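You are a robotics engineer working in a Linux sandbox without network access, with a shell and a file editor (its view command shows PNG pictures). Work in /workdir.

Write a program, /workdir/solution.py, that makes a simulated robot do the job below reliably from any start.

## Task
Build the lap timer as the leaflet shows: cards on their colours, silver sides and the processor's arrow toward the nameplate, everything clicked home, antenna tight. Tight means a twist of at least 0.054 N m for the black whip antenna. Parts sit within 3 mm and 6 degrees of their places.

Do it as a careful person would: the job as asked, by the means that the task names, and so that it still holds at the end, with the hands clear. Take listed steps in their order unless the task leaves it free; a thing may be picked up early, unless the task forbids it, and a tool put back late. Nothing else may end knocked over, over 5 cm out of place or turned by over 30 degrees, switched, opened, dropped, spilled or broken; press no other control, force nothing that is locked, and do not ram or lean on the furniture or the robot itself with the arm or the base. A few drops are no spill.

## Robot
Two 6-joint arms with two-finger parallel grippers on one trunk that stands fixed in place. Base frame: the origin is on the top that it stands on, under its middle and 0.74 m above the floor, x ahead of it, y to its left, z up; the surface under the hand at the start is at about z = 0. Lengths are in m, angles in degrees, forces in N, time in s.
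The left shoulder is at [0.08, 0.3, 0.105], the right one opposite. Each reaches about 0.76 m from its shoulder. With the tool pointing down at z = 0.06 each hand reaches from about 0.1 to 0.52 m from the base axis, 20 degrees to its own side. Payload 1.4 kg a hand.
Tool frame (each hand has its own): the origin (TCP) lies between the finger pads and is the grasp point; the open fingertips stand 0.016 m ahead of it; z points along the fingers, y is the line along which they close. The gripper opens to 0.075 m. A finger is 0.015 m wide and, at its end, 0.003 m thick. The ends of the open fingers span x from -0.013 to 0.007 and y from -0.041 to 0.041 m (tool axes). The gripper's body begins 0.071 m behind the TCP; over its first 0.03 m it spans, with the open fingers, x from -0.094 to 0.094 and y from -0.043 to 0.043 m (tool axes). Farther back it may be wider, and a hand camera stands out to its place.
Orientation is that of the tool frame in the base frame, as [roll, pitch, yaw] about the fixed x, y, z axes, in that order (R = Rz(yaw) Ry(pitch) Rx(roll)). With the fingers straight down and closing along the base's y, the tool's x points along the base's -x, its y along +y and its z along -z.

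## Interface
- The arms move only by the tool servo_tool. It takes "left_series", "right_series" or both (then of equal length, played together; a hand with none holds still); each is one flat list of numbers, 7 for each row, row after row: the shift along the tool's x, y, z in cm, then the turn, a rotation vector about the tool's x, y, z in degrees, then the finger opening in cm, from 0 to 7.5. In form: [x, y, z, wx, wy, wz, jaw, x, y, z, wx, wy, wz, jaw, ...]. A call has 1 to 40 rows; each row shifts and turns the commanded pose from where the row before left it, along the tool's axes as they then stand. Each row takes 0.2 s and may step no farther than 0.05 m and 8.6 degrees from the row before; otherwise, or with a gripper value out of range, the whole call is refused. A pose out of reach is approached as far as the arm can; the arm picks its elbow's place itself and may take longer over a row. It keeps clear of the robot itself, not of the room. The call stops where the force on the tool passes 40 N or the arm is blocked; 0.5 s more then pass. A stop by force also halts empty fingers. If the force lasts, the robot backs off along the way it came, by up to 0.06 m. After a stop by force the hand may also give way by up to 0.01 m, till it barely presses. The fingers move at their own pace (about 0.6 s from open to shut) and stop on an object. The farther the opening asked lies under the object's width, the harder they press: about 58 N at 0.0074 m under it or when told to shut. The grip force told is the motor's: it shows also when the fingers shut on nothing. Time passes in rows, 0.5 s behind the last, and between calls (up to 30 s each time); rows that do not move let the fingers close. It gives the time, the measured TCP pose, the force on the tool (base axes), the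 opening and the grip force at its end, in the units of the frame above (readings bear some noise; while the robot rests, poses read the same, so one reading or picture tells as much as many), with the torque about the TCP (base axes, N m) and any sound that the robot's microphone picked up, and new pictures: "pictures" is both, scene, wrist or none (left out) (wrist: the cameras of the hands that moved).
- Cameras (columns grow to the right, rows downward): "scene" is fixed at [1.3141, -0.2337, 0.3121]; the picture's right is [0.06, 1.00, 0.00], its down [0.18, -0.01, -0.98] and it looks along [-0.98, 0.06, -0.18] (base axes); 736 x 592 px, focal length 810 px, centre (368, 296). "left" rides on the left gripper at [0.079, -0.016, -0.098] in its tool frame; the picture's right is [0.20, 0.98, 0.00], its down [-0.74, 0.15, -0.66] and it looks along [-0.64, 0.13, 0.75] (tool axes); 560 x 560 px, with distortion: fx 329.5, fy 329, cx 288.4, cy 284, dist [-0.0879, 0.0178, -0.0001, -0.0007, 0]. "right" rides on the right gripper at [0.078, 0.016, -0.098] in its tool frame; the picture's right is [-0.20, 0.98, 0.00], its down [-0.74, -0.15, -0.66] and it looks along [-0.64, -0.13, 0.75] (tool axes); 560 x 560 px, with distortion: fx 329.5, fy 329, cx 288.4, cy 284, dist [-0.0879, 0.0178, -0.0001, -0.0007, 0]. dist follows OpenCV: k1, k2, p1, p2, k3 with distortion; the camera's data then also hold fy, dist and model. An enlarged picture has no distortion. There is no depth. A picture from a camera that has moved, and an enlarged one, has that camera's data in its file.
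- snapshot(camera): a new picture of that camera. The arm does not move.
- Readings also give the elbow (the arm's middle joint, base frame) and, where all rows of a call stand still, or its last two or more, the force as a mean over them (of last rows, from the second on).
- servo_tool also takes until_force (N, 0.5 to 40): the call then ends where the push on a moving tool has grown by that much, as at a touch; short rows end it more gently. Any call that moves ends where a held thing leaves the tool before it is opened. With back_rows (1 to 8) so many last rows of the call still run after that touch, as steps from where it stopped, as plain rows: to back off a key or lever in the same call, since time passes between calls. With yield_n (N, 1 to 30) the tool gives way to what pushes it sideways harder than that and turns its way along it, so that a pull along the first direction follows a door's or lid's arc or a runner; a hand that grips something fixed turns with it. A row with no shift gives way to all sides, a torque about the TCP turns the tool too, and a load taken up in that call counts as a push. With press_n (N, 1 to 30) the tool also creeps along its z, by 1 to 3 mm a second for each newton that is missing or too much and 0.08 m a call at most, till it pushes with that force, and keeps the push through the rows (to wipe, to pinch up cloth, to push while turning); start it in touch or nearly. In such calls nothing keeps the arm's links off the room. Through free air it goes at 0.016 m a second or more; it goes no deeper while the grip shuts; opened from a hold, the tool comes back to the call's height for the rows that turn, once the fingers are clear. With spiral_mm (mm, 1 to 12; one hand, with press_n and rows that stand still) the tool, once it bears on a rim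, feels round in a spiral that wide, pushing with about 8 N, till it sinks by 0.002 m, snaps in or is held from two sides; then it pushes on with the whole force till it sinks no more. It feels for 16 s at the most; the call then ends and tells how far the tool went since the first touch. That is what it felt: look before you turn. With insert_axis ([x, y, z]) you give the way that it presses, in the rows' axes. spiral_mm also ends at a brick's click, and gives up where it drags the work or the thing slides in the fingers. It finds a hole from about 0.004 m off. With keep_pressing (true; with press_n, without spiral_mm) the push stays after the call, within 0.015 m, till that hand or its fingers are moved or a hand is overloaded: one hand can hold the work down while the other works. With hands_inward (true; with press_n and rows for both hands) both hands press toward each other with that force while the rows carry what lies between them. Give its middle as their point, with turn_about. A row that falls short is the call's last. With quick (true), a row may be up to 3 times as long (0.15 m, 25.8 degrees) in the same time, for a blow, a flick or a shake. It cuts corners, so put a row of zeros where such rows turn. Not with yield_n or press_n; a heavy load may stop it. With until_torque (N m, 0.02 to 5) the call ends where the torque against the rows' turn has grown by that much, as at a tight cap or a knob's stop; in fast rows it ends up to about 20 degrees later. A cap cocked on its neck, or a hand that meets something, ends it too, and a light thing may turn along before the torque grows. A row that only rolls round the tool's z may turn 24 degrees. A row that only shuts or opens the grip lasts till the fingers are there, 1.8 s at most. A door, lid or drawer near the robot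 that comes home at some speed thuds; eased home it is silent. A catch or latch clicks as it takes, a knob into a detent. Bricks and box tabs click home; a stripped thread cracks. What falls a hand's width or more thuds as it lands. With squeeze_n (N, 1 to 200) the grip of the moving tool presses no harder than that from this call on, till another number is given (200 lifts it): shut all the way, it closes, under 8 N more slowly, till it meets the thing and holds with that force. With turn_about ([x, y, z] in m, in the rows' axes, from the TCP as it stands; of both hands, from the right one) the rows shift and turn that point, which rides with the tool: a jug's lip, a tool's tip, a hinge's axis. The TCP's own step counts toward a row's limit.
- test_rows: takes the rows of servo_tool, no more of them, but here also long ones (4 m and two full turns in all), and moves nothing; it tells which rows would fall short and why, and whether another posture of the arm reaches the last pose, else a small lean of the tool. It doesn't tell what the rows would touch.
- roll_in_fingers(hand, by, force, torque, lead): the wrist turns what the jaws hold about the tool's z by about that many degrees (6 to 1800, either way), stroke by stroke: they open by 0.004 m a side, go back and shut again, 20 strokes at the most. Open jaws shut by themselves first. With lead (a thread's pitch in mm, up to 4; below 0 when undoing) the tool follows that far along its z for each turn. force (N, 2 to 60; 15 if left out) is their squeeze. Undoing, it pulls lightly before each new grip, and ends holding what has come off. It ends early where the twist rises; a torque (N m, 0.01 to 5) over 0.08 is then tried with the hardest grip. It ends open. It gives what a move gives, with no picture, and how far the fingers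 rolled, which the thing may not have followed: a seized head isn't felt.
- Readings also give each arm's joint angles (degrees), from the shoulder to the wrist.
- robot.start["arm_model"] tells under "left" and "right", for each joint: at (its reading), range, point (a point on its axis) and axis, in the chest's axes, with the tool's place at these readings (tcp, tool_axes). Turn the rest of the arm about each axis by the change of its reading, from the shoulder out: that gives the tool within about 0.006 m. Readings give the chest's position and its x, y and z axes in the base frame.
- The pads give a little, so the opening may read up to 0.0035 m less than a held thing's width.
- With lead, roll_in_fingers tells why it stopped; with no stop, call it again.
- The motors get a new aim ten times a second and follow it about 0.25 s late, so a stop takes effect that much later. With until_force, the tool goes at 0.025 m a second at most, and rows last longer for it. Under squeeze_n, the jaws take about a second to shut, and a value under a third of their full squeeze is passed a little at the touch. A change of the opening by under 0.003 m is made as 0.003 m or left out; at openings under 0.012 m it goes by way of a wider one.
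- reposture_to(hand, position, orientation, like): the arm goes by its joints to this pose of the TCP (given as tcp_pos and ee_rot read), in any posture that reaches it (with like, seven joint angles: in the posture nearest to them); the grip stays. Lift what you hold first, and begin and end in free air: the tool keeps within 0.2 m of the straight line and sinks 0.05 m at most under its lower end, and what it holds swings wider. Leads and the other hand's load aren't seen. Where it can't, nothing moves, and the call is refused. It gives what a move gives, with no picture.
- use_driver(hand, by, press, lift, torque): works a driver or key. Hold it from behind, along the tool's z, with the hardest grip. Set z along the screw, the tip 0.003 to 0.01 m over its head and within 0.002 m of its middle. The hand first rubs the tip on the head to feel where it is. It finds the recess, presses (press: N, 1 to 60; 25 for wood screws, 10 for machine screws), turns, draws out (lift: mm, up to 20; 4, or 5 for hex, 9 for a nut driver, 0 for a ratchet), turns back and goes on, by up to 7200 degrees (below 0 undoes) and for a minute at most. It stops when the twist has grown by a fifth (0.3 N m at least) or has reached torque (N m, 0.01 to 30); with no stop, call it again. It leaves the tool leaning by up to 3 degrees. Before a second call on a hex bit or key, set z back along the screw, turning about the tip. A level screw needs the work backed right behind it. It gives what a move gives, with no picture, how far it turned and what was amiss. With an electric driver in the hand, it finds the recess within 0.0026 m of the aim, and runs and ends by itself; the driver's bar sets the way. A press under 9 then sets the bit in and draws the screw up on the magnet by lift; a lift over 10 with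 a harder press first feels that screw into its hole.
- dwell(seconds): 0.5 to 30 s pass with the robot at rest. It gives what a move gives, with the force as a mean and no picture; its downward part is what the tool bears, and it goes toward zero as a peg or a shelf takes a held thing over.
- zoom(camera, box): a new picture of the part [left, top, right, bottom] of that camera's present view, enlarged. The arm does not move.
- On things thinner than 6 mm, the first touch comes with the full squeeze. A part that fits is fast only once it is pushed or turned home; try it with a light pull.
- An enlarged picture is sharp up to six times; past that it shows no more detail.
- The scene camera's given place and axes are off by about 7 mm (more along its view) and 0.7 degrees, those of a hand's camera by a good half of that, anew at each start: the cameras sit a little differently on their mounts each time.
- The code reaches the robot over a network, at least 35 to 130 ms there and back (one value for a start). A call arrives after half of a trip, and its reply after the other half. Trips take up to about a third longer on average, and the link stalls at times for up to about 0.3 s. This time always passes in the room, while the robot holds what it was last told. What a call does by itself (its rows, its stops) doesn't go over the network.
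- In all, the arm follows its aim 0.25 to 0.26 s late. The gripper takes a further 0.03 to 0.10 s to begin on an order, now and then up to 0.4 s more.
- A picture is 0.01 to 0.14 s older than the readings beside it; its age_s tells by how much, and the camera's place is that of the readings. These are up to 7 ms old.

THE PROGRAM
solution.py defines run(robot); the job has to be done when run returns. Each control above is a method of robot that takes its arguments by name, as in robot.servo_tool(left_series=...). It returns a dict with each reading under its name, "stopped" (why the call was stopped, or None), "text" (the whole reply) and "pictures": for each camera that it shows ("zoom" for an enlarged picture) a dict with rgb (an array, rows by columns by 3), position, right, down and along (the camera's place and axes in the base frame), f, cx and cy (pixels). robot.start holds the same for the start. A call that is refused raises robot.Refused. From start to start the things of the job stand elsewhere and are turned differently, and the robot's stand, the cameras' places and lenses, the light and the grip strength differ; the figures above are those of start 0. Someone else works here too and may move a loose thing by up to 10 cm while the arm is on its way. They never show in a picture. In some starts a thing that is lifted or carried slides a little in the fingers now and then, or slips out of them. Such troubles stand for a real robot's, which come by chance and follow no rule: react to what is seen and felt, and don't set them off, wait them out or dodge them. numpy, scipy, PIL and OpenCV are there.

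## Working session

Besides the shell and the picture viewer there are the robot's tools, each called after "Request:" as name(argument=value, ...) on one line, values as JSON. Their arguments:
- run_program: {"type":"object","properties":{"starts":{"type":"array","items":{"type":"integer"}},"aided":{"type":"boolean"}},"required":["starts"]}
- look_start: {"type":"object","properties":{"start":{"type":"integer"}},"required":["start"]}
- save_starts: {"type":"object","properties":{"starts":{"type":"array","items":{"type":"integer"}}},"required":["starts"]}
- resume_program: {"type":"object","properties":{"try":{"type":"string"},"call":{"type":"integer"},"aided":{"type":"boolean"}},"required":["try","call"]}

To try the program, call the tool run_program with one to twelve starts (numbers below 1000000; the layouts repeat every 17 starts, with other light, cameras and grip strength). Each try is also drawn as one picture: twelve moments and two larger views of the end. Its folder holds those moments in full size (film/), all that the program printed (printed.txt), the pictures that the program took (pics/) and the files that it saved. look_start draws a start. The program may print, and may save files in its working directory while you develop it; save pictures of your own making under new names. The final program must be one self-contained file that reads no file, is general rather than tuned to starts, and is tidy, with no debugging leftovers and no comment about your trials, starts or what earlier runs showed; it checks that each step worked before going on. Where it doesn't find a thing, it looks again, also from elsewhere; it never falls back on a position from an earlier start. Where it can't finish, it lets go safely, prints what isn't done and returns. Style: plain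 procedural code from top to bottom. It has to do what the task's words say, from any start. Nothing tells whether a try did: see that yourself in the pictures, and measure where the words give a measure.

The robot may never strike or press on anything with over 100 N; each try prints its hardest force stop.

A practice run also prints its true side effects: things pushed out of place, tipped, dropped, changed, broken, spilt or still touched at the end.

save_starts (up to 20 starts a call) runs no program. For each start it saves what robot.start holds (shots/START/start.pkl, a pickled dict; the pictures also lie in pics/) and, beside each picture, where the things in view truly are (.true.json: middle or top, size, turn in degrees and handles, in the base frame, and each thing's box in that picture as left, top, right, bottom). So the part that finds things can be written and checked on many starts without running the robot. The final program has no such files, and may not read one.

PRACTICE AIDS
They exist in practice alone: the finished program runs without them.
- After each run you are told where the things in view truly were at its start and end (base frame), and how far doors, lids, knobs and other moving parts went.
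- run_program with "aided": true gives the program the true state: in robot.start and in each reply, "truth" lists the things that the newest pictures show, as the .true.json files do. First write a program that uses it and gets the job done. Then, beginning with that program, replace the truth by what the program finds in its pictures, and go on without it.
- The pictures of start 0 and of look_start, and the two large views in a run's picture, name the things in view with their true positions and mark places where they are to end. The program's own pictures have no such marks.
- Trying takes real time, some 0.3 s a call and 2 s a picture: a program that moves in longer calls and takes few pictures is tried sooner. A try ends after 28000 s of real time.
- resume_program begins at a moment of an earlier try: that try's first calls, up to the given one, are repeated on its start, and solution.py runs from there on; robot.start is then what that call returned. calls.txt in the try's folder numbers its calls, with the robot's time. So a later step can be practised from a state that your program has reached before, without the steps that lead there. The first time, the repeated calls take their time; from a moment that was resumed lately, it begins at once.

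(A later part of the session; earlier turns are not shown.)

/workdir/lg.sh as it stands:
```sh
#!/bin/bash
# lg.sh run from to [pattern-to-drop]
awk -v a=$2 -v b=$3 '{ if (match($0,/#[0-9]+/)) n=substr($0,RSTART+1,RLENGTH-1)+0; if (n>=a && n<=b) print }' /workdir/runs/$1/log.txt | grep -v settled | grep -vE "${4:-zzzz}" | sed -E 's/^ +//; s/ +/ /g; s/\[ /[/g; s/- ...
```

```bash
cd /workdir; F='leaflet|stand|travel|let_go|back_off'; ./lg.sh 029_start35 338 356 "$F" | sed -E 's/ d[0-9]+ dr[0-9.]+//' | cut -c1-170; echo ======; ./lg.sh 029_start44 168 184 "$F" | sed -E 's/ d[0-9]+ dr[0-9.]+//' | cut -c1-170
```

```text
#338 t392 2r [0.2 -0.6 0.7 0.2 0 -0.1] j29 -> (480,-91,101 h144 s159) g30.4 F[-2.2 -1.6 -0.5] Mz0.01 sl4 
#339 look cover q 0.83 OK [-2.5 1.1 9.5 -0.8 0 -1.7] | err [0.8 5.6 0 ] yaw 179.7 tilt 0.0/0
#340 t393 3r [-6.2 -2.8 14.5 -0.2 0 2 ] j29 -> (486,-100,84 h143 s160) g30.4 F[3.1 1.1 -0.2] Mz0.00 sl9 
#341 look cover q 0.81 OK [-0.2 0.1 0.1 0.1 0.1 0 ] | err [0.8 5.6 0 ] yaw 179.7 tilt 0.0/0
>close_in cover 
#342 t395 4r [-3 1.1 16.5 -0.7 -0.2 0.4] j29 -> (493,-105,73 h142 s159) g30.4 F[0.6 1.5 0.8] Mz-0.02 sl13 
#343 look cover q 0.79 OK [0.2 -0.3 -0.3 0.1 0 0 ] | err [0.8 5.7 0 ] yaw 179.7 tilt 0.0/0
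#344 t396 2r [1.5 -0.2 3.6 0.2 0.2 -0.6] j29 -> (493,-105,69 h142 s159) g30.4 F[-2 -1 -0.3] Mz-0.03 sl14 
#345 look cover q 0.77 OK [-0.2 0.1 -0.1 0 0 0 ] | err [0.8 5.6 0 ] yaw 179.7 tilt 0.0/0
#346 t397 1r [0 0 0 0 0 0] j0 -> (493,-105,69 h143 s159) g13.5 F[3.1 1.1 1.3] Mz-0.04 sl14 
>lift cover 
#347 t399 6r [-5.6 -0.4 -15 0 0 0 ] j0 -> (491,-106,81 h143 s160) g13.5 F[-6.6 -3.7 -3.4] Mz-0.02 sl10 
#348 t400 3r [-5.2 -0.5 -14.1 0 0 0 ] j0 -> (492,-105,101 h143 s159) g0.0 F[2.5 1.3 -0.2] Mz0.01 sl6 stopped in row 3 (right hand): the held thing left the tool; the comm
PRINT cover: the fingers have lost their hold
#349 t402 1r [0 0 0 0 0 0] j14 -> (492,-105,101 h143 s159) g13.9 F[-0.1 0.9 0.3] Mz0.03 sl6 
#350 t403 4r [0.5 -0.2 -18 0 0 0 ] j14 -> (488,-104,120 h143 s159) g13.9 F[-3.2 -1.9 -1.4] Mz0.03 sl1 
#351 t404 3r [-4 0 -23.1 -2.5 -1.3 1 ] j14 -> (485,-99,138 h142 s158) g13.9 F[2.6 0.7 -0.1] Mz0.02 sl1 
>search @351
#352 t407 12r [-2 -51.3 -184.1 -30.7 -16.3 -58.3] j0 -> (391,-155,296 h-153 s137) g0.0 F[-3.2 1.1 -3.1] Mz-0.12 sl23 
#353 t408 2r [0.4 -2 2 -0.4 0 -0.3] j0 -> (391,-156,295 h-153 s137) g0.0 F[0.8 0.9 2 ] Mz0.00 sl24 
#356 find cover q 0.82 0.49 0.30 0.44 FOUND (492,-97,0 h139 s0) | err [-6.1 5 0 ] yaw -179.2 tilt 0.0/0
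>move_part ('cover', True) @356
>plan_move cover 
grasp [3.8 0 71.2] lean 22 z[-3.8 0 -9.2] w13 -> base (-23,0,16 h180 s0)
>grip cover 
======
#168 t194 4r [1.1 -1.4 20.2 0.5 0.4 0.2] j0 -> (285,-290,77 h-138 s174) g7.0 F[1 0.5 0 ] Mz-0.04 sl26 
#169 look base q 0.68 0.68 OK [-0.3 -0.1 0.2 0 0.1 0 ] | err [-3 0.3 -0.1] yaw 1.0 tilt 0.0/0
#169 look red card q 0.65 0.65 OK [0 0 0 0 0 0] | inbase est [-70.6 19.3 56.7] true [-70.1 18.5 56 ] yaw -0.1/0.0 tilt 0.3/1
#170 t196 2r [-0.3 -0.2 4 0.3 0.2 -0.2] j0 -> (285,-290,74 h-137 s175) g7.0 F[-1.3 -0.4 0.9] Mz0.00 sl27 
#171 look base q 0.67 0.67 OK [0.1 0.2 0.1 0 0 0.1] | err [-3 0.4 -0.1] yaw 1.0 tilt 0.0/0
#171 look red card q 0.63 0.63 OK [0 0 0 0 0 0] | inbase est [-70.6 19 52.8] true [-70.1 18.5 52 ] yaw -0.1/0.0 tilt 0.3/1
#172 t197 2r [-0.4 0 1 0.3 -0.2 -0.2] j0 -> (285,-289,71 h-137 s175) g7.0 F[0.3 -1.1 0 ] Mz0.07 sl28 
#173 look base q 0.68 0.68 OK [0.6 0.9 0.1 0 0 0.2] | err [-3 0.9 -0.1] yaw 1.1 tilt 0.0/0
#173 look red card q 0.66 0.66 OK [0 0 0 0 0 0] | inbase est [-70.6 19 50.6] true [-70.1 18.5 50 ] yaw -0.2/0.0 tilt 0.2/0
#174 t198 2r [-0.6 0 -0.1 0.1 -0.1 -0.2] j0 -> (285,-289,71 h-137 s175) g7.0 F[-0.8 -0.7 -0.6] Mz0.00 sl28 
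#175 look base q 0.69 0.69 OK [0 -0.1 0 0 0 0 ] | err [-3 0.9 -0.1] yaw 1.1 tilt 0.0/0
#175 look red card q 0.64 0.64 OK [0 0 0 0 0 0] | inbase est [-70.4 19.3 50.6] true [-69.4 19.2 50 ] yaw -0.1/0.0 tilt 0.2/0
#176 t200 4r [0.3 -0.3 6.8 0.2 0 -0.1] j0 -> (286,-289,67 h-137 s175) g7.0 F[-0.7 1.5 1.4] Mz0.04 sl29 
#177 look base q 0.68 0.68 OK [-0.4 -0.4 -0.6 0 0 -0.1] | err [-3 0.6 -0.1] yaw 1.1 tilt 0.0/0
#177 look red card q 0.61 0.61 OK [0 0 0 0 0 0] | inbase est [-69.3 19 46.3] true [-68.6 18.6 46 ] yaw 0.1/1.0 tilt 0.3/0
>press_home red card 
#178 t203 8r [0 0 0 0 0 0] j0 {'press_n': 4} -> (286,-289,67 h-137 s175) g7.0 F[1.9 1.2 5.2] Mz0.00 sl29 
#179 t205 8r [0 0 0 0 0 0] j0 {'press_n': 10} -> (285,-289,66 h-137 s174) g7.0 F[0 0 9.8] Mz0.03 sl30 
#180 t206 8r [0 0 0 0 0 0] j0 {'press_n': 16} -> (285,-290,63 h-137 s174) g7.0 F[-0.7 0.8 -0.4] Mz-0.04 sl30 snap stopped in row 2 (right hand): the force on the tool pas
PRINT red card: stopped in row 2 (right hand): the force on the tool passed its limit at 40 N (the readings are from after the stop); the commanded pose is now the measur
#181 t207 5r [-2 0 -19.9 0 0 0 ] j0 -> (286,-289,74 h-137 s175) g7.0 F[0.5 0.7 -7 ] Mz0.02 sl28 
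>move_part ('red card', True) @181
>plan_move red card 
grasp [-2.4 -0.4 39.5] lean 7 z[1.3 0 -9.9] w8 -> base (-70,19,24 h0 s0)
>put red card 
#182 t208 3r [-4 0.7 -46.6 -0.3 0.1 0.2] j0 -> (285,-288,127 h-137 s175) g7.0 F[-2.1 -0.9 -4.6] Mz0.09 sl15 pop 
#183 t210 2r [0.8 -0.7 6.9 -0.2 0.2 0.2] j0 -> (284,-289,123 h-137 s175) g7.0 F[-0.1 0.1 0.9] Mz0.00 sl16 
#184 look base q 0.80 OK [-1.6 -1.6 0 0.1 -0.2 0.7] | err [-3.2 -0.4 -0.1] yaw 0.7 tilt 0.0/0
```

```bash
cd /workdir; F='leaflet|stand|let_go|back_off'; S='s/ d[0-9]+ dr[0-9.]+//; s/ Mz[-0-9.]+//'; ./lg.sh 029_start38 272 278 "$F" | sed -E "$S" | cut -c1-170; ./lg.sh 029_start38 340 351 "$F" | sed -E "$S" | cut -c1-170; echo ======; ./lg.sh 029_start43 385 396 "$F" | sed -E "$S" | cut -c1-170; echo =====;  ./lg.sh 029_start46 58 96 "$F" | sed -E "$S" | cut -c1-150; ./lg.sh 029_start46 193 205 "$F" | sed -E "$S" | cut -c1-170
```

```text
#272 t312 2r [1.6 0.3 -1.2 0.1 0 -0.1] j0 -> (353,-325,54 h-79 s166) g29.2 F[1.6 0.2 -0.2] sl12 
#273 look base q 0.70 0.70 OK [0.1 0.4 0.2 0 0 -0.1] | err [-1.3 2.3 -0.1] yaw 1.5 tilt 0.0/0
#273 look processor q 0.84 OK [0 0 0 0 0 0] | inbase est [26.1 -1.5 42 ] true [26.3 -0.1 43 ] yaw 0.0/0.0 tilt 0.1/0
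#274 t314 2r [1.2 0 -1.2 0.1 0 0 ] j0 -> (353,-326,54 h-79 s166) g29.2 F[-0.5 0 -1.1] sl12 
#275 look base q 0.72 0.72 OK [0.4 0 0 0 0 0 ] | err [-1.5 2.2 -0.1] yaw 1.5 tilt 0.0/0
#275 look processor q 0.85 OK [0 0 0 0 0 0] | inbase est [26.5 -0.3 42.1] true [26.5 0.9 43 ] yaw -0.1/0.0 tilt 0.2/0
#276 t316 4r [1.8 -0.8 6 0.1 0 -0.1] j0 -> (356,-327,51 h-79 s166) g29.2 F[0 0.1 1.1] sl12 
#277 look base q 0.78 OK [-0.1 0 -0.2 0.1 0 0.1] | err [-1.5 2.2 -0.1] yaw 1.5 tilt 0.0/0
#277 look processor q 0.89 OK [0 0 0 0 0 0] | inbase est [23.8 1.1 39.7] true [24.6 2.2 41 ] yaw -0.1/0.0 tilt 0.5/1
PRINT processor: the processor has missed the mouth of its socket
#278 t318 5r [-4.8 0.7 -19.4 0 0 0 ] j0 -> (354,-327,66 h-79 s166) g29.2 F[0 0 -0.9] sl11 
>move_part ('processor', True) @278
>plan_move processor 
grasp [0.4 5.5 23 ] lean 15 z[0 -2.6 -9.7] w30 -> base (26,0,24 h0 s0)
>put processor 
>travel (352,-324,104 h-80 s165) 
#340 t409 2r [0.6 1.7 0.8 -0.4 0.7 -0.1] j0 -> (152,-75,94 h-135 s128) g55.3 F[-1.1 -0.8 -2.1] sl27 
#341 look cover q 0.80 OK [-0.4 5.5 -4.9 3.7 0.1 0.1] | inbase est [175.8 -280.1 61.1] true [194.3 -281.9 57 ] yaw -56.8/124.0 tilt 4.1/4
#342 t410 4r [13.8 -0.8 8.9 0.1 -4.1 -0.1] j0 -> (151,-74,79 h-136 s124) g55.3 F[-0.2 0.8 -0.4] sl20 
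#343 t412 8r [15.5 -1.9 9.5 0.7 -0.2 -0.7] j0 -> (155,-70,73 h-135 s122) g55.3 F[-1.9 0.4 5.3] sl18 
#344 t414 4r [-10.4 -0.3 -6.5 0 0 0 ] j0 -> (154,-77,73 h-134 s124) g55.3 F[0.4 -2.3 -3.3] sl19 
#345 t415 1r [0 0 0 0 0 0] j69 -> (154,-76,74 h-134 s123) g69.4 F[0.7 -1.3 -2.3] sl19 
#346 t416 4r [0.1 -0.8 -17.9 0 -0.1 0 ] j69 -> (144,-83,87 h-135 s123) g69.4 F[0.8 -0.1 -0.8] sl21 
#347 t417 3r [-10.1 -0.8 -18.4 0 -0.1 0 ] j69 -> (137,-91,106 h-135 s123) g69.4 F[1.6 0.1 -0.4] sl25 
#348 look cover q 0.78 OK [-3.6 -1.7 4.6 0.2 0.8 0.9] | err [10 -1.8 0 ] yaw -179.4 tilt 0.0/0
>move_part ('cover', True) @348
>plan_move cover 
grasp [-1.3 0 71.9] lean 8 z[1.3 0 -9.9] w13 -> base (-23,0,16 h180 s0)
>grip cover 
>travel (161,-76,117 h-45 s172) 
PRINT cover: there is no free way for the hand
#349 t418 1r [0 0 0 0 0 0] j69 -> (137,-91,106 h-135 s123) g69.4 F[1.4 0.9 -1 ] sl25 
#350 t420 4r [-0.1 -0.6 -17.8 0.1 -0.2 0 ] j69 -> (127,-100,114 h-135 s123) g69.4 F[1.5 -0.1 -0.2] sl27 
#351 t421 3r [-10.2 -0.6 -18.4 0 -0.2 0 ] j69 -> (119,-108,134 h-136 s122) g69.4 F[-0.4 -2 -0.3] sl32 
>move_part ('cover', True) @351
>plan_move cover 
grasp [-1.3 0 71.9] lean 8 z[1.3 0 -9.9] w13 -> base (-23,0,16 h180 s0)
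>grip cover 
>travel (161,-76,117 h-45 s172) 
======
#385 t463 4r [6 -0.5 16.1 -0.1 0.1 -0.5] j0 -> (327,-256,108 h134 s167) g55.4 F[1 -0.5 -1.4] sl22 
#386 look base q 0.72 0.72 OK [-0.2 0 -0.2 0 0 0 ] | err [-2.9 -4.7 -0.1] yaw 1.1 tilt 0.0/0
#386 look cover q 0.73 0.73 OK [0 0 0 0 0 0] | inbase est [-22.8 -1.2 70.1] true [-22.6 -0.4 71 ] yaw 0.1/-180.0 tilt 0.3/1
#387 t465 2r [2.6 -0.1 6.6 0.1 0.2 0.1] j0 -> (326,-255,99 h134 s167) g55.4 F[-0.3 0.2 -1.6] sl24 
#388 look base q 0.64 0.64 0.65 OK [0.2 0.5 0.2 0.1 0 0 ] | err [-3 -4.5 -0.1] yaw 1.1 tilt 0.0/0
#388 look cover q 0.72 0.72 OK [0 0 0 0 0 0] | inbase est [-23.9 0.2 61.6] true [-24.1 1 63 ] yaw 0.3/-179.0 tilt 0.2/1
#389 t467 2r [-0.4 0.9 -0.4 0 0.2 0.3] j0 -> (326,-255,99 h134 s167) g55.4 F[-1.8 -1.4 -1.3] sl24 
#390 look base q 0.64 0.64 0.64 OK [-0.3 -0.6 0 0 0 -0.2] | err [-2.9 -4.9 -0.1] yaw 1.0 tilt 0.0/0
#390 look cover q 0.72 0.72 OK [0 0 0 0 0 0] | inbase est [-23.4 0.4 61.3] true [-23.4 1.7 62 ] yaw 0.1/-180.0 tilt 0.0/1
#391 t469 4r [1.2 0.5 7.2 0 0 0.1] j0 -> (328,-254,94 h134 s167) g55.4 F[-0.2 0.1 -0.3] sl26 
#392 look base q 0.65 0.65 0.66 OK [0 0.1 -0.2 0.1 0 0.1] | err [-2.8 -4.9 -0.1] yaw 1.0 tilt 0.0/0
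#392 look cover q 0.70 0.70 OK [0.4 0.6 0.7 -0.1 0 -0.1] | inbase est [-20.8 -0.2 57 ] true [-21.2 -0.4 57 ] yaw -0.0/-180.0 tilt 0.5/1
PRINT cover: the cover has missed the mouth of its socket
#393 t472 5r [-4.6 -0.1 -19.5 0 0 0 ] j0 -> (327,-255,109 h134 s167) g55.4 F[1.3 -0.2 -1.8] sl22 
>move_part ('cover', True) @393
>plan_move cover 
grasp [0.3 0.9 73 ] lean 14 z[-0.1 -2.4 -9.7] w55 -> base (-23,0,16 h0 s0)
>put cover 
>travel (324,-261,146 h135 s166) 
PRINT cover: there is no free way for the hand
#394 t473 5r [-4.5 -0.3 -19.5 0 0 0 ] j0 -> (328,-255,130 h134 s167) g55.4 F[0.4 0.1 -1.7] sl17 
>move_part ('cover', False) @394
>plan_move cover 
grasp [0.3 0.9 73 ] lean 14 z[-0.1 -2.4 -9.7] w55 -> table (439,-32,0 h145 s0)
>put cover 
>travel (438,-33,103 h-125 s166) 
#395 t476 7r [-15.8 -12.6 -103.8 -19.2 -13.7 4.6] j0 -> (293,-261,229 h127 s148) g55.4 F[2.3 -1.3 1.8] sl16 
#396 t480 18r [-75.2 183.3 122.5 -20.3 20 -97.5] j0 -> (402,-58,168 h-126 s163) g55.4 F[-2.1 -2 -2.7] sl11 
=====
#59 t60 22r [-275.1 228.5 312.2 -46.1 5.9 -103.9] j26 -> (523,-117,106 h-102 s159) g26.1 F[8.3 1.5 1.4] sl-4 
#60 t62 7r [-34.4 10.1 51.4 -5.9 -0.4 -10.5] j26 -> (518,-84,77 h-95 s159) g26.1 F[-7.3 -3.6 -0.8] sl-3 
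#61 look base q 0.52 0.86 OK [-3 -4 11.6 -0.2 -0.2 -0.5] | err [-7.7 -4.3 -0.1] yaw -0.6 tilt 0.0/0
#62 t63 4r [-16 -4.3 25 -2.1 -0.1 -3.2] j26 -> (516,-77,69 h-93 s159) g26.1 F[6.1 2.1 -0.5] sl-5 
#63 look base q 0.85 OK [0.4 -0.5 1 -0.1 -0.1 0 ] | err [-7.5 -4.2 -0.1] yaw -0.6 tilt 0.0/0
>close_in base 
#64 t65 6r [-14.3 -7.4 34.7 -0.9 -0.4 -2.2] j26 -> (519,-55,38 h-91 s159) g26.1 F[4.1 2 -0.2] sl-5 
#65 look base q 0.77 OK [-2.6 2.7 -2.7 0.6 0.2 -0.1] | err [-8 -4.7 -0.1] yaw -0.7 tilt 0.0/0
#66 t66 2r [-0.5 -1.1 0.6 -0.8 0.3 0.2] j26 -> (522,-54,40 h-91 s158) g26.1 F[4.2 2.5 0.9] sl-7 
#67 look base q 0.75 OK [0.8 -1.6 2.6 -0.4 -0.2 0 ] | err [-7.3 -4.3 -0.1] yaw -0.6 tilt 0.0/0
#68 t68 2r [-1.2 -1.6 -0.3 -0.8 0.3 0.2] j26 -> (520,-54,40 h-91 s158) g26.1 F[-0.5 -0.9 -0.2] sl-3 
#69 look base q 0.80 OK [0.9 -1.5 0.3 0 0 0 ] | err [-6.5 -3.9 -0.1] yaw -0.6 tilt 0.0/0
#70 t69 2r [-2.2 -4.6 0.3 -0.8 0.3 0.2] j26 -> (520,-54,40 h-91 s158) g26.1 F[-1.4 -1.7 0.3] sl-3 
#71 look base q 0.80 OK [0 0 0 0 0 0] | err [-6.5 -3.9 -0.1] yaw -0.6 tilt 0.0/0
#72 t70 2r [-2.1 -4.5 0.3 -0.8 0.3 0.2] j26 -> (520,-54,41 h-91 s158) g26.1 F[-2 -1.6 -0.7] sl-3 
#73 look base q 0.80 OK [-0.1 0 0 0 0 0 ] | err [-6.5 -3.9 -0.1] yaw -0.6 tilt 0.0/0
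#74 t71 2r [-2 -4.5 0.3 -0.8 0.3 0.2] j26 -> (520,-54,41 h-91 s158) g26.1 F[-2.4 -2 -0.9] sl-4 
#75 look base q 0.80 OK [0 0 0 0 0 0] | err [-6.5 -3.9 -0.1] yaw -0.6 tilt 0.0/0
#76 t72 2r [-1.9 -4.5 0.4 -0.8 0.3 0.2] j26 -> (520,-54,41 h-91 s158) g26.1 F[-2 -0.9 -0.7] sl-4 
#77 look base q 0.80 OK [0 -0.1 -0.1 0 0 0 ] | err [-6.5 -3.9 -0.1] yaw -0.6 tilt 0.0/0
PRINT red card: cannot centre the fingers on the base
#78 t73 1r [0 0 0 0 0 0] j26 -> (520,-54,41 h-91 s158) g26.1 F[-1.5 -1.7 -1.1] sl-4 
#79 t74 4r [0.5 0.6 -18 0 0 0 ] j26 -> (521,-57,63 h-90 s158) g26.1 F[-3.5 -1.2 0.5] sl-9 
#80 t75 3r [-4.2 0.3 -23.1 0 0 0 ] j26 -> (512,-63,60 h-91 s159) g26.1 F[-1.6 -0.7 0 ] sl-9 
>bring_base @80
>plan_slide 
slide 12 (533,-29,0 h87 s0) (393,-249,0 h87 s0)
>slide_base 
>grip base 
>travel (512,-73,83 h-93 s158) 
#81 t77 3r [-2.5 -10.9 -23.7 0.4 -0.3 0 ] j26 -> (513,-64,62 h-91 s159) g26.1 F[-0.5 0.1 0.5] sl-11 
#82 t78 3r [-2.3 -9.7 -21.4 0 -0.1 0.1] j26 -> (515,-65,65 h-91 s158) g26.1 F[2.8 1.8 -2.3] sl-9 
#83 look base q 0.11 0.83 OK [-6.1 6.9 -6.4 0.5 0.4 -0.3] | err [-11.7 -8.2 -0.1] yaw -0.9 tilt 0.0/0
#84 t79 2r [3.8 -3.8 7 -0.6 0.6 0.5] j26 -> (518,-65,60 h-91 s158) g26.1 F[2.2 1.2 0 ] sl-7 
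#85 look base q 0.14 0.14 0.15 FAIL [0 0 0 0 0 0] | err [-11.7 -8.2 -0.1] yaw -0.9 tilt 0.0/0
#86 look base q 0.13 0.82 OK [3.8 -7.5 6.1 -0.7 -0.3 0 ] | err [-5.1 -5.3 -0.1] yaw -0.9 tilt 0.0/0
>close_in base 
#87 t81 4r [-2.3 -7.3 21.9 -0.4 0.7 0.5] j26 -> (523,-61,57 h-91 s158) g26.1 F[-3.3 -1.9 0.7] sl-8 
#88 look base q 0.79 OK [0.3 2.2 -1.2 0.2 0 0.2] | err [-5.9 -5.1 -0.1] yaw -0.8 tilt 0.0/0
#89 t82 4r [0.1 -0.7 19.2 -1.6 1.1 0.4] j26 -> (520,-60,44 h-91 s159) g26.1 F[2.7 1.2 0.7] sl-10 
#90 look base q 0.77 OK [0.5 1.6 0.7 -0.1 0 0.1] | err [-6.4 -4.9 -0.1] yaw -0.8 tilt 0.0/0
#91 t83 2r [-4.5 -2 5.7 -0.2 0 -0.1] j26 -> (527,-51,56 h-90 s157) g26.1 F[-1.3 -2 3.4] sl-9 
#92 look base q 0.11 0.11 0.13 FAIL [0 0 0 0 0 0] | err [-6.4 -4.9 -0.1] yaw -0.8 tilt 0.0/0
#93 look base q 0.07 0.03 0.16 FAIL [0 0 0 0 0 0] | err [-6.4 -4.9 -0.1] yaw -0.8 tilt 0.0/0
#94 look base q 0.26 0.45 0.81 OK [1.6 -1.9 9.3 -2.5 -1.2 0 ] | err [-6.2 -4.1 -0.1] yaw -0.8 tilt 0.0/0
#95 t86 1r [0 0 0 0 0 0] j0 -> (523,-53,48 h-91 s158) g0.0 F[-1.2 0.4 1.5] sl-9 
PRINT red card: the fingers have not closed on the base as they should
#96 t87 1r [0 0 0 0 0 0] j14 -> (521,-53,43 h-91 s158) g13.9 F[-0.3 -0.2 1.4] sl-10 
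#193 look base q 0.54 0.54 0.53 OK [-0.7 0.3 0.4 0.1 0.1 0 ] | err [-5.6 0.6 -0.1] yaw -0.8 tilt 0.0/0
#193 look blue card q 0.68 0.68 OK [0 0 0 0 0 0] | inbase est [-23.3 19.8 51 ] true [-15.7 20.5 51 ] yaw -0.0/-1.0 tilt 0.2/1
#194 t211 2r [0.6 -0.8 -0.9 -0.1 0.2 0 ] j0 -> (374,-270,71 h-91 s174) g7.0 F[-6 -2 -2.1] sl21 
#195 look base q 0.56 0.56 0.56 OK [-0.5 0.1 -0.1 0.1 0.1 0.1] | err [-5.6 0.4 -0.1] yaw -0.8 tilt 0.0/0
#195 look blue card q 0.68 0.68 OK [0 0 0 0 0 0] | inbase est [-23.4 19.4 50.8] true [-16.7 19.4 51 ] yaw -0.2/-1.0 tilt 0.3/1
#196 t213 4r [1.4 -0.7 6.9 0 -0.3 -0.2] j0 -> (375,-271,68 h-91 s174) g7.0 F[0.9 0.8 2.3] sl22 
#197 look base q 0.56 0.56 0.59 OK [-0.7 -0.3 0.1 0 -0.1 -0.1] | err [-5.5 0 -0.1] yaw -0.9 tilt 0.0/0
#197 look blue card q 0.70 0.70 OK [0 0 0 0 0 0] | inbase est [-23 18.6 47.7] true [-16.7 19.4 48 ] yaw -0.0/-1.0 tilt 0.3/1
>press_home blue card 
#198 t216 8r [0 0 0 0 0 0] j0 {'press_n': 4} -> (375,-271,68 h-91 s174) g7.0 F[5.3 0.2 6.7] sl23 
#199 t218 8r [0 0 0 0 0 0] j0 {'press_n': 10} -> (374,-271,68 h-91 s174) g7.0 F[-0.6 -0.3 9 ] sl24 
#200 t220 8r [0 0 0 0 0 0] j0 {'press_n': 16} -> (374,-272,67 h-91 s174) g7.0 F[-0.1 1.2 16.3] sl24 
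#201 t222 8r [0 0 0 0 0 0] j0 {'press_n': 22} -> (374,-272,67 h-91 s174) g7.0 F[-1.9 0.2 21.2] sl25 
#202 t224 8r [0 0 0 0 0 0] j0 {'press_n': 27} -> (373,-272,63 h-91 s174) g7.0 F[-3.1 0.5 25.3] sl27 
#203 t226 8r [0 0 0 0 0 0] j0 {'press_n': 30} -> (371,-272,62 h-92 s174) g7.0 F[-4.8 -0.3 29.4] sl27 
#204 t229 8r [0 0 0 0 0 0] j0 {'press_n': 30} -> (371,-272,62 h-92 s174) g7.0 F[-4.5 0.3 32.1] sl27 
#205 t231 8r [0 0 0 0 0 0] j0 {'press_n': 1} -> (374,-272,67 h-92 s174) g7.0 F[-5.4 -0.3 9.1] sl25 
PRINT blue card: the blue card has not clicked
```

```bash
cd /workdir/src; wc -l *.py; cat a_geometry.py
```

```text
   360 a_geometry.py
   358 b_vision.py
   210 c_motion.py
   201 d_plan.py
   151 dbg.py
   339 e_steps.py
     6 ed.py
  1468 main.py
     9 probe.py
    20 t_cal.py
    16 t_cmp.py
    15 t_cover.py
    29 t_dims.py
    28 t_find.py
    58 t_fit.py
    10 t_map.py
    67 t_plan.py
    45 t_survey.py
    16 t_wire.py
  3406 total
"""Builds the lap timer with the right arm, guided by the camera on its hand.

Lengths are in m and angles in degrees; only the tables of shapes are written in mm.
A pose is a 4x4 matrix, and most helpers take whole arrays of poses.
All that the program knows about the robot and the table is kept in the namespace `w`.
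A step that finds something amiss raises RuntimeError and is then taken up again.
"""
from itertools import product
from types import SimpleNamespace

import cv2
import numpy as np
from numpy.linalg import inv, norm
from scipy import ndimage, sparse
from scipy.sparse.csgraph import dijkstra
from scipy.spatial import ConvexHull
from scipy.spatial.transform import Rotation

X, Y, Z = range(3)
MM = 0.001


# ---------------------------------------------------------------------------------------- poses

def shift(x=0.0, y=0.0, z=0.0):
    offset = np.stack(np.broadcast_arrays(x, y, z), -1)
    T = np.tile(np.eye(4), offset.shape[:-1] + (1, 1))
    T[..., :3, 3] = offset
    return T


def spin(axis, angle):
    angle = np.radians(angle)
    T = shift(np.zeros(angle.shape))
    i, j = (axis + 1) % 3, (axis + 2) % 3
    T[..., i, i] = T[..., j, j] = np.cos(angle)
    T[..., j, i], T[..., i, j] = np.sin(angle), -np.sin(angle)
    return T


def frame(position, axes):
    T = shift(*position)
    T[:3, :3] = axes
    return T


def apply(T, points):
    return points @ T[..., :3, :3].swapaxes(-1, -2) + T[..., None, :3, 3]


def twist(T):
    """A pose as six numbers: its shift and its rotation vector."""
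    return np.r_[T[:3, 3], Rotation.from_matrix(T[:3, :3]).as_rotvec(degrees=True)]


def untwist(x):
    return frame(x[:3], Rotation.from_rotvec(x[3:], degrees=True).as_matrix())


def adjoint(T):
    """Carries small twists from the frame T into the frame in which T is given."""
    R = T[:3, :3]
    return np.block([[R, np.radians(np.cross(T[:3, 3], R.T).T)], [np.zeros((3, 3)), R]])


def heading(T):
    return np.degrees(np.arctan2(T[..., 1, 0], T[..., 0, 0]))


def slant(T):
    """How far a pose's z axis leans from upright."""
    return np.degrees(np.arccos(np.clip(T[..., 2, 2], -1, 1)))


def level(T):
    return shift(T[0, 3], T[1, 3]) @ spin(Z, heading(T))


# ------------------------------------------------------------------------------------------ arm

SHOULDER = np.array([0.06, -0.3, 0.105])
REACH_OUT, UPPER_ARM, FOREARM, CRANK, WRIST = 0.02, 0.264, 0.2523, 13.77, 0.074
TOOL = shift(0.044, 0, 0.1663)
LOWEST = np.array([-148, -88, 26, -88, 2, -118])
HIGHEST = np.array([173, 118, 175, 88, 178, 118])


def links(q):
    """The frames of the elbow, the wrist and the tool at the joint angles q."""
    q = np.moveaxis(q, -1, 0)
    shoulder = shift(*SHOULDER) @ spin(Z, q[0]) @ shift(REACH_OUT) @ spin(Y, q[1])
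    elbow = shoulder @ shift(z=UPPER_ARM) @ spin(Y, q[2] - CRANK)
    wrist = elbow @ shift(z=FOREARM) @ spin(Y, q[3] + CRANK)
    return elbow, wrist, wrist @ shift(z=WRIST) @ spin(X, q[4] - 90) @ spin(Z, q[5]) @ TOOL


def tool_at(q):
    return links(q)[2]


def joints(T):
    """The joint angles for a tool pose; out of reach, the elbow comes out straight."""
    x, y, z = np.moveaxis((T @ inv(TOOL))[..., :3, 3] - SHOULDER, -1, 0)
    pan = np.arctan2(y, x)
    R = spin(Z, -np.degrees(pan)) @ T
    pitch = np.arctan2(R[..., 0, 2], R[..., 2, 2]) % (2 * np.pi)
    out, up = np.hypot(x, y) - REACH_OUT - WRIST * np.sin(pitch), z - WRIST * np.cos(pitch)
    bend = np.arccos(np.clip((out**2 + up**2 - UPPER_ARM**2 - FOREARM**2) / (2 * UPPER_ARM * FOREARM), -1, 1))
    lift = np.arctan2(out, up) - np.arctan2(FOREARM * np.sin(bend), UPPER_ARM + FOREARM * np.cos(bend))
    q = [pan, lift, bend, pitch - lift - bend,
         np.arccos(np.clip(R[..., 1, 2], -1, 1)), np.arctan2(R[..., 1, 0], R[..., 1, 1])]
    return np.degrees(np.stack(q, -1)) + (0, 0, CRANK, -CRANK, 0, 0)


def slack(T):
    """How many degrees the joints keep from their limits at a tool pose."""
    q = joints(T)
    return np.minimum(q - LOWEST, HIGHEST - q).min(-1)


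def polar(T):
    """Distance and bearing of a pose from the shoulder, seen from above."""
    x, y = T[..., 0, 3] - SHOULDER[0], T[..., 1, 3] - SHOULDER[1]
    return np.hypot(x, y), np.degrees(np.arctan2(y, x))


def downward(yaw, lean=0):
    """The tool pointing down, its fingers leaning toward the direction yaw."""
    return spin(Z, yaw) @ spin(Y, 180 - np.asarray(lean))


def within_reach(T):
    """The tool pose T, leaned outward no more than the wrist's range demands."""
    outward = shift(*T[:3, 3]) @ spin(Z, polar(T)[1])
    options = outward @ spin(Y, -np.arange(0, 40, 1.5)) @ inv(outward) @ T
    return options[np.argmax(np.minimum(slack(options), 3))]


# --------------------------------------------------------------------------------------- shapes

def solid(corners, paint):
    points = np.array(corners, float) * MM
    return SimpleNamespace(points=points, planes=np.unique(ConvexHull(points).equations.round(7), axis=0), paint=paint)


def block(centre, size, heights, paint, bevel=0.0):
    middle, half = np.array([*centre, np.mean(heights)]), np.array([*size, np.ptp(heights)]) / 2
    return solid([middle + (half - cut) * sign
                  for sign in product((-1, 1), repeat=3) for cut in bevel * (1 - np.eye(3))], paint)


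def cone(centre, radii, heights, paint, sides=16):
    angles = np.arange(sides) * 2 * np.pi / sides
    return solid([(centre[0] + r * np.sin(a), centre[1] + r * np.cos(a), z)
                  for r, z in zip(radii, heights) for a in angles], paint)


def decal(corners, height, paint):
    return solid([(x, y, z) for x, y in corners for z in (height - 0.02, height + 0.03)], paint)


def patch(centre, size, height, paint):
    return decal(centre + np.array(list(product((-0.5, 0.5), repeat=2))) * size, height, paint)


def moved(T, solids):
    back = inv(T)
    return [SimpleNamespace(points=apply(T, s.points), planes=s.planes @ back, paint=s.paint) for s in solids]


def corners(solids):
    return np.vstack([s.points for s in solids])


def grid(solids, step):
    """Points that fill the box around some solids."""
    low, high = corners(solids).min(0), corners(solids).max(0)
    return np.array(list(product(*(np.linspace(a, b, int((b - a) / step) + 2) for a, b in zip(low, high)))))


def card(colour):
    return [block((0, 1.9), (27.75, 4), (6.3, 31), colour, 0.3), block((0, 0), (27.85, 8), (30.2, 36), colour, 0.5),
            block((0, -2.05), (25.9, 3.9), (6.3, 28.9), 'silver'), block((0, 0), (21, 2), (0, 6.3), 'silver')]


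def hand_shape(opening):
    """The fingers' four sections on either side, from the tips up, and then the gripper's body."""
    cuts = [(16, -5.1, 5.3, 0.3, 3), (6.2, -12.8, 5.75, -0.1, 4.5), (-12, -28.7, 6.35, 0.6, 7.3),
            (-25, -40, 6.35, 1.2, 13), (-45, -94, 6.35, 3, 27), (-62, -94, 8, 3, 40)]
    fingers = [solid([(x, side * (opening / MM / 2 + y), z) for z, back, front, inner, outer in pair
                      for x, y in ((back, inner), (back, inner + 2), (front, inner), (front, outer))], 'hidden')
               for pair in zip(cuts, cuts[1:]) for side in (-1, 1)]
    return fingers + [block((-42, 0), (104, 96), (-160, -60), 'hidden')]


# Each thing's frame lies at the middle of its foot. The base has its nameplate toward -y and the
# antenna toward +x; a part that sits right in it is turned the same way.
SLOTS = {'red': (-70, 19), 'blue': (-24, 19), 'yellow': (-24, -19), 'green': (-70, -19)}
PORT, STUD = (81.1, -26.05), (81.1, 24.1)
LEAFLET_FACE = shift(0, -0.0965) @ spin(X, 60)
SHAPES = {
    'base': [
        *(patch((x, y - 1.55), (38.1, 25.15), 23, colour) for colour, (x, y) in SLOTS.items()),
        *(block(slot, (29.6, 9.6), (23, 29.8), 'black') for slot in SLOTS.values()),
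        block((0, 0), (210, 100), (0, 15.6), 'grey', 1.9),
        solid([(-23 + i * (71.5 - cut), j * (40.5 - cut), z) for i, j in product((-1, 1), repeat=2)
               for cut, z in ((0, 15.6), (0, 19.85), (2.5, 23))], 'dark'),
        block((26, 0), (13.2, 50), (23, 29.8), 'black'), decal([(18.9, -31), (33.3, -31), (26.1, -37.1)], 23, 'white'),
        *(patch((26.1 + side * 16.3, 0), (0.64, 59.6), 23, 'white') for side in (-1, 1)),
        *(patch((26.1, side * 29.8), (32.6, 0.64), 23, 'white') for side in (-1, 1)),
        block(PORT, (18.4, 11), (15.6, 26), 'black'),
        cone(STUD, (3.3, 3.3), (15.6, 24.5), 'yellow'), cone(STUD, (5.75, 5.75), (15.6, 18.2), 'yellow', 6)],
    'card stand': [block((0, 0), (200, 40), (0, 6), 'dark', 1.2),
                   *(block((x, 0), (31, 10.6), (6, 12.6), 'black') for x in (-75, -25, 25, 75))],
    'parts stand': [block((0, 0), (200, 66), (0, 6.1), 'dark', 1.2), block((-5, 0), (19.5, 12.2), (6.1, 18), 'black'),
                    block((58, 0), (13.6, 51.5), (6.1, 12.9), 'black')],
    'leaflet': [
        *moved(LEAFLET_FACE, [
            *(patch((119 + 0.69 * x, 48 + 0.69 * y), (27, 18), 0.2, colour)
              for colour, (x, y) in zip(SLOTS, ((-91, 19), (-46, 19), (-46, -19), (-91, -19)))),
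            patch((103, 48.5), (144, 69), 0.1, 'dark'),
            decal([(-159, 47), (-140, 74), (-42, 42), (-55, 12)], 0.1, 'dark'),
            decal([(-196, 218), (-183, 245), (-104, 222), (-115, 197)], 0.1, 'dark')]),
        solid([(x, y, z) for x in (-210, 210) for y, z in ((-96.5, 0), (56.5, 265), (96.5, 0))], 'white')],
    **{colour + ' card': card(colour) for colour in SLOTS},
    'processor': [block((0, 0), (29.8, 56), (5.9, 10.1), 'purple', 0.2), block((0, 6), (30, 35.7), (10.1, 20), 'black'),
                  decal([(-8.2, -15), (8.2, -15), (0, -26.4)], 10.1, 'white'), block((0, 0), (8, 44), (0, 5.9), 'black')],
    'cover': [block((0, 0), (55.3, 13.2), (50.9, 70.1), 'teal', 1.9), block((0, 0), (148.9, 88.2), (0, 50.9), 'clear'),
              *(block((0, side * 44.8), (152.5, 0.7), (0, 5.4), 'rim') for side in (-1, 1)),
              *(block((side * 75.9, 0), (0.7, 90.3), (0, 5.4), 'rim') for side in (-1, 1))],
    'log stick': [block((0, 0), (17.5, 8.8), (11.5, 45), 'orange', 1.15), block((0, 0), (12, 4.5), (0, 11.5), 'silver')],
    'antenna': [cone((0, 0), (5.56, 3.9), (20.3, 106), 'black'), cone((0, 0), (8.05, 8.05), (0, 20.3), 'black')]}
FLAT = ('leaflet', 'base', 'card stand', 'parts stand')
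STANDS = {'green card': ('card stand', 25, 7), 'red card': ('card stand', -25, 7), 'blue card': ('card stand', 75, 7),
          'yellow card': ('card stand', -75, 7), 'log stick': ('parts stand', -5, 7), 'antenna': ('parts stand', -68, 6)}
MAST_AND_SHOULDER = [cone((0, 0), (55, 40), (0, 100), 'hidden'), cone(SHOULDER[:2] / MM, (70, 70), (0, 120), 'hidden'),
                     *moved(shift(z=0.09) @ spin(Y, -15), [cone((0, 0), (28, 28), (0, 600), 'hidden')])]
IDLE_HAND = [block((0, 0), (210, 100), (-260, 20), 'hidden')]


def grasps(grips, leans):
    """Tool poses on a thing, and its width there, for grips given as (x, y, z, closing direction, width)."""
    options = [(shift(x * MM, y * MM, z * MM) @ downward(yaw + flip, lean) @ shift(z=-10 * MM), width * MM)
               for (x, y, z, yaw, width), flip, lean in product(grips, (0, 180), leans)]
    return np.array([pose for pose, _ in options]), np.array([width for _, width in options])


def part(seat, entry, grips, rests, turns=(0,), spare=16):
    """entry: how deep it goes in; rests: how it may lie on the table, as turns about x and y;
    turns: how it may be turned in its seat; spare: how much wider than the part the fingers open."""
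    poses, widths = grasps(grips, np.arange(-180, 180, 7.5))
    return SimpleNamespace(seats=shift(*np.array(seat) * MM) @ spin(Z, turns), entry=entry * MM, grasps=poses, widths=widths,
                           rests=np.array([spin(X, a) @ spin(Y, b) for a, b in rests]), spare=spare * MM)


# The parts, in the leaflet's order.
PARTS = {
    **{colour + ' card': part((*slot, 24.5), 5.3, [(0, 0, 30, 0, 8), (0, 0, 30, 90, 28)], [(90, 0), (-90, 0)])
       for colour, slot in SLOTS.items()},
    'processor': part((26, 0, 24.2), 5.6, [(0, 4, 13, 90, 30), (0, 6, 18, 0, 35.7), (0, 6, 20.5, 0, 35.7)],
                      [(0, 0), (0, 90), (0, -90), (180, 0)]),
    'cover': part((-23, 0, 15.6), 7.4, [(0, 0, 62, 0, 13.3), (0, 0, 62, 90, 55.3)], [(0, 0)], (0, 180)),
    'log stick': part((*PORT, 17.7), 8.3, [(0, 0, 39, 0, 8.8), (0, 0, 39, 90, 17.5)], [(90, 0), (-90, 0)]),
    'antenna': part((*STUD, 19.5), 5, [(0, 0, 56, yaw, 9.6) for yaw in (0, 45, 90, 135)], [(90, 0)],
                    np.arange(0, 360, 30), 36)}
BASE_GRASPS, BASE_WIDTHS = grasps(
    [(26, 0, 30.5, 90, 13.2), (26, 0, 30.5, 0, 50), (*PORT, 25, 0, 11), (-23, 0, 78, 0, 13.3), (-23, 0, 78, 90, 55.3),
     *((*slot, z, yaw, width) for z in (30.5, 31.7) for slot in SLOTS.values() for yaw, width in ((0, 9.6), (90, 29.6)))],
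    np.arange(-60, 61, 7.5))

# The hand as balls (x, y, z, radius); those of a finger move out with the opening.
FINGER = [(x, r, z, r) for z, r, row in (
    (14, 2, (-3, 3)), (9, 2.5, (-8, -2, 3)), (3, 3, (-12, -5, 2)), (-5, 4, (-19, -9, 1)), (-14, 5, (-26, -13, 0)),
    (-25, 8, (-34, -17, -1)), (-37, 12, (-60, -40, -20, -3)), (-52, 18, (-82, -56, -30, -6))) for x in row]
BODY = [*((x, y, -85, 36) for x in (-68, -20) for y in (-22, 22)), (-44, 0, -125, 52), (-44, 0, -170, 50),
        (87, 18, -108, 26), (45, 10, -112, 28)]
BALLS = np.array(FINGER + [(x, -y, z, r) for x, y, z, r in FINGER] + BODY) * MM
SPREAD = np.outer(np.repeat([0.5, -0.5, 0], [len(FINGER), len(FINGER), len(BODY)]), (0, 1, 0, 0))


def placed(T, balls):
    centres = apply(T, balls[..., :3])
    return np.concatenate([centres, np.broadcast_to(balls[..., 3:], centres.shape[:-1] + (1,))], -1)


def hand_balls(T, opening):
    return placed(T, BALLS + np.asarray(opening)[..., None, None] * SPREAD)


def forearm_balls(q):
    return placed(links(q)[0], np.array([(0, 0, share * FOREARM, 0.04) for share in (0.1, 0.4, 0.7, 1)]))


def clearance(balls, solids, enough):
    """The least distance of each set of balls from the solids, told up to `enough`."""
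    flat = balls.reshape(-1, 4)
    gaps = np.full(len(flat), enough)
    low, high = (flat[:, :3] - flat[:, 3:] - enough).T.copy(), (flat[:, :3] + flat[:, 3:] + enough).T.copy()
    for s in solids:
        near = np.flatnonzero(((low < s.points.max(0)[:, None]) & (high > s.points.min(0)[:, None])).all(0))
        distance = (flat[near, :3] @ s.planes[:, :3].T + s.planes[:, 3]).max(1) - flat[near, 3]
        gaps[near] = np.minimum(gaps[near], distance)
    return gaps.reshape(balls.shape[:-1]).min(-1)


def headroom(balls):
    """The least height of each set of balls over the table."""
    return (balls[..., 2] - balls[..., 3]).min(-1)


# -------------------------------------------------------------------------- what is known so far

def read_pose(reply, hand='right'):
    return frame(reply[hand + '_tcp_pos'], Rotation.from_euler('xyz', reply[hand + '_ee_rot'], degrees=True).as_matrix())


def unrolled(T):
    """The frame of the arm's last link before the roll; in it, the readings' error changes least."""
    return T @ shift(-TOOL[0, 3]) @ spin(Z, -joints(T)[..., 5])


def corrected(T, error):
    link = unrolled(T)
    return link @ error @ inv(link) @ T


def tool_pose(w):
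    """Where the tool truly is, as far as the pictures have shown."""
    return corrected(w.reading, w.error)


def pose_of(w, name):
    if name == 'table':
        return np.eye(4)
    if name == 'hand':
        return tool_pose(w)
    return pose_of(w, w.carrier[name]) @ w.local[name]


def assign(w, name, carrier, T):
    w.carrier[name], w.local[name] = carrier, inv(pose_of(w, carrier)) @ T


def riders(w, name):
    return [other for other, carrier in w.carrier.items() if carrier == name]


def assembly(w, name):
    """A thing with all that it carries, in its own frame."""
    return SHAPES[name] + [s for rider in riders(w, name) for s in moved(w.local[rider], SHAPES[rider])]


def surroundings(w, *left_out):
    """All that has been found, but for the things named and what they carry."""
    names = [name for name, carrier in w.carrier.items()
             if name not in left_out and carrier not in left_out and (carrier in w.carrier or carrier not in FLAT)]
    return (MAST_AND_SHOULDER + moved(read_pose(w.reply, 'left'), IDLE_HAND)
            + [s for name in names for s in moved(pose_of(w, name), SHAPES[name])])
```

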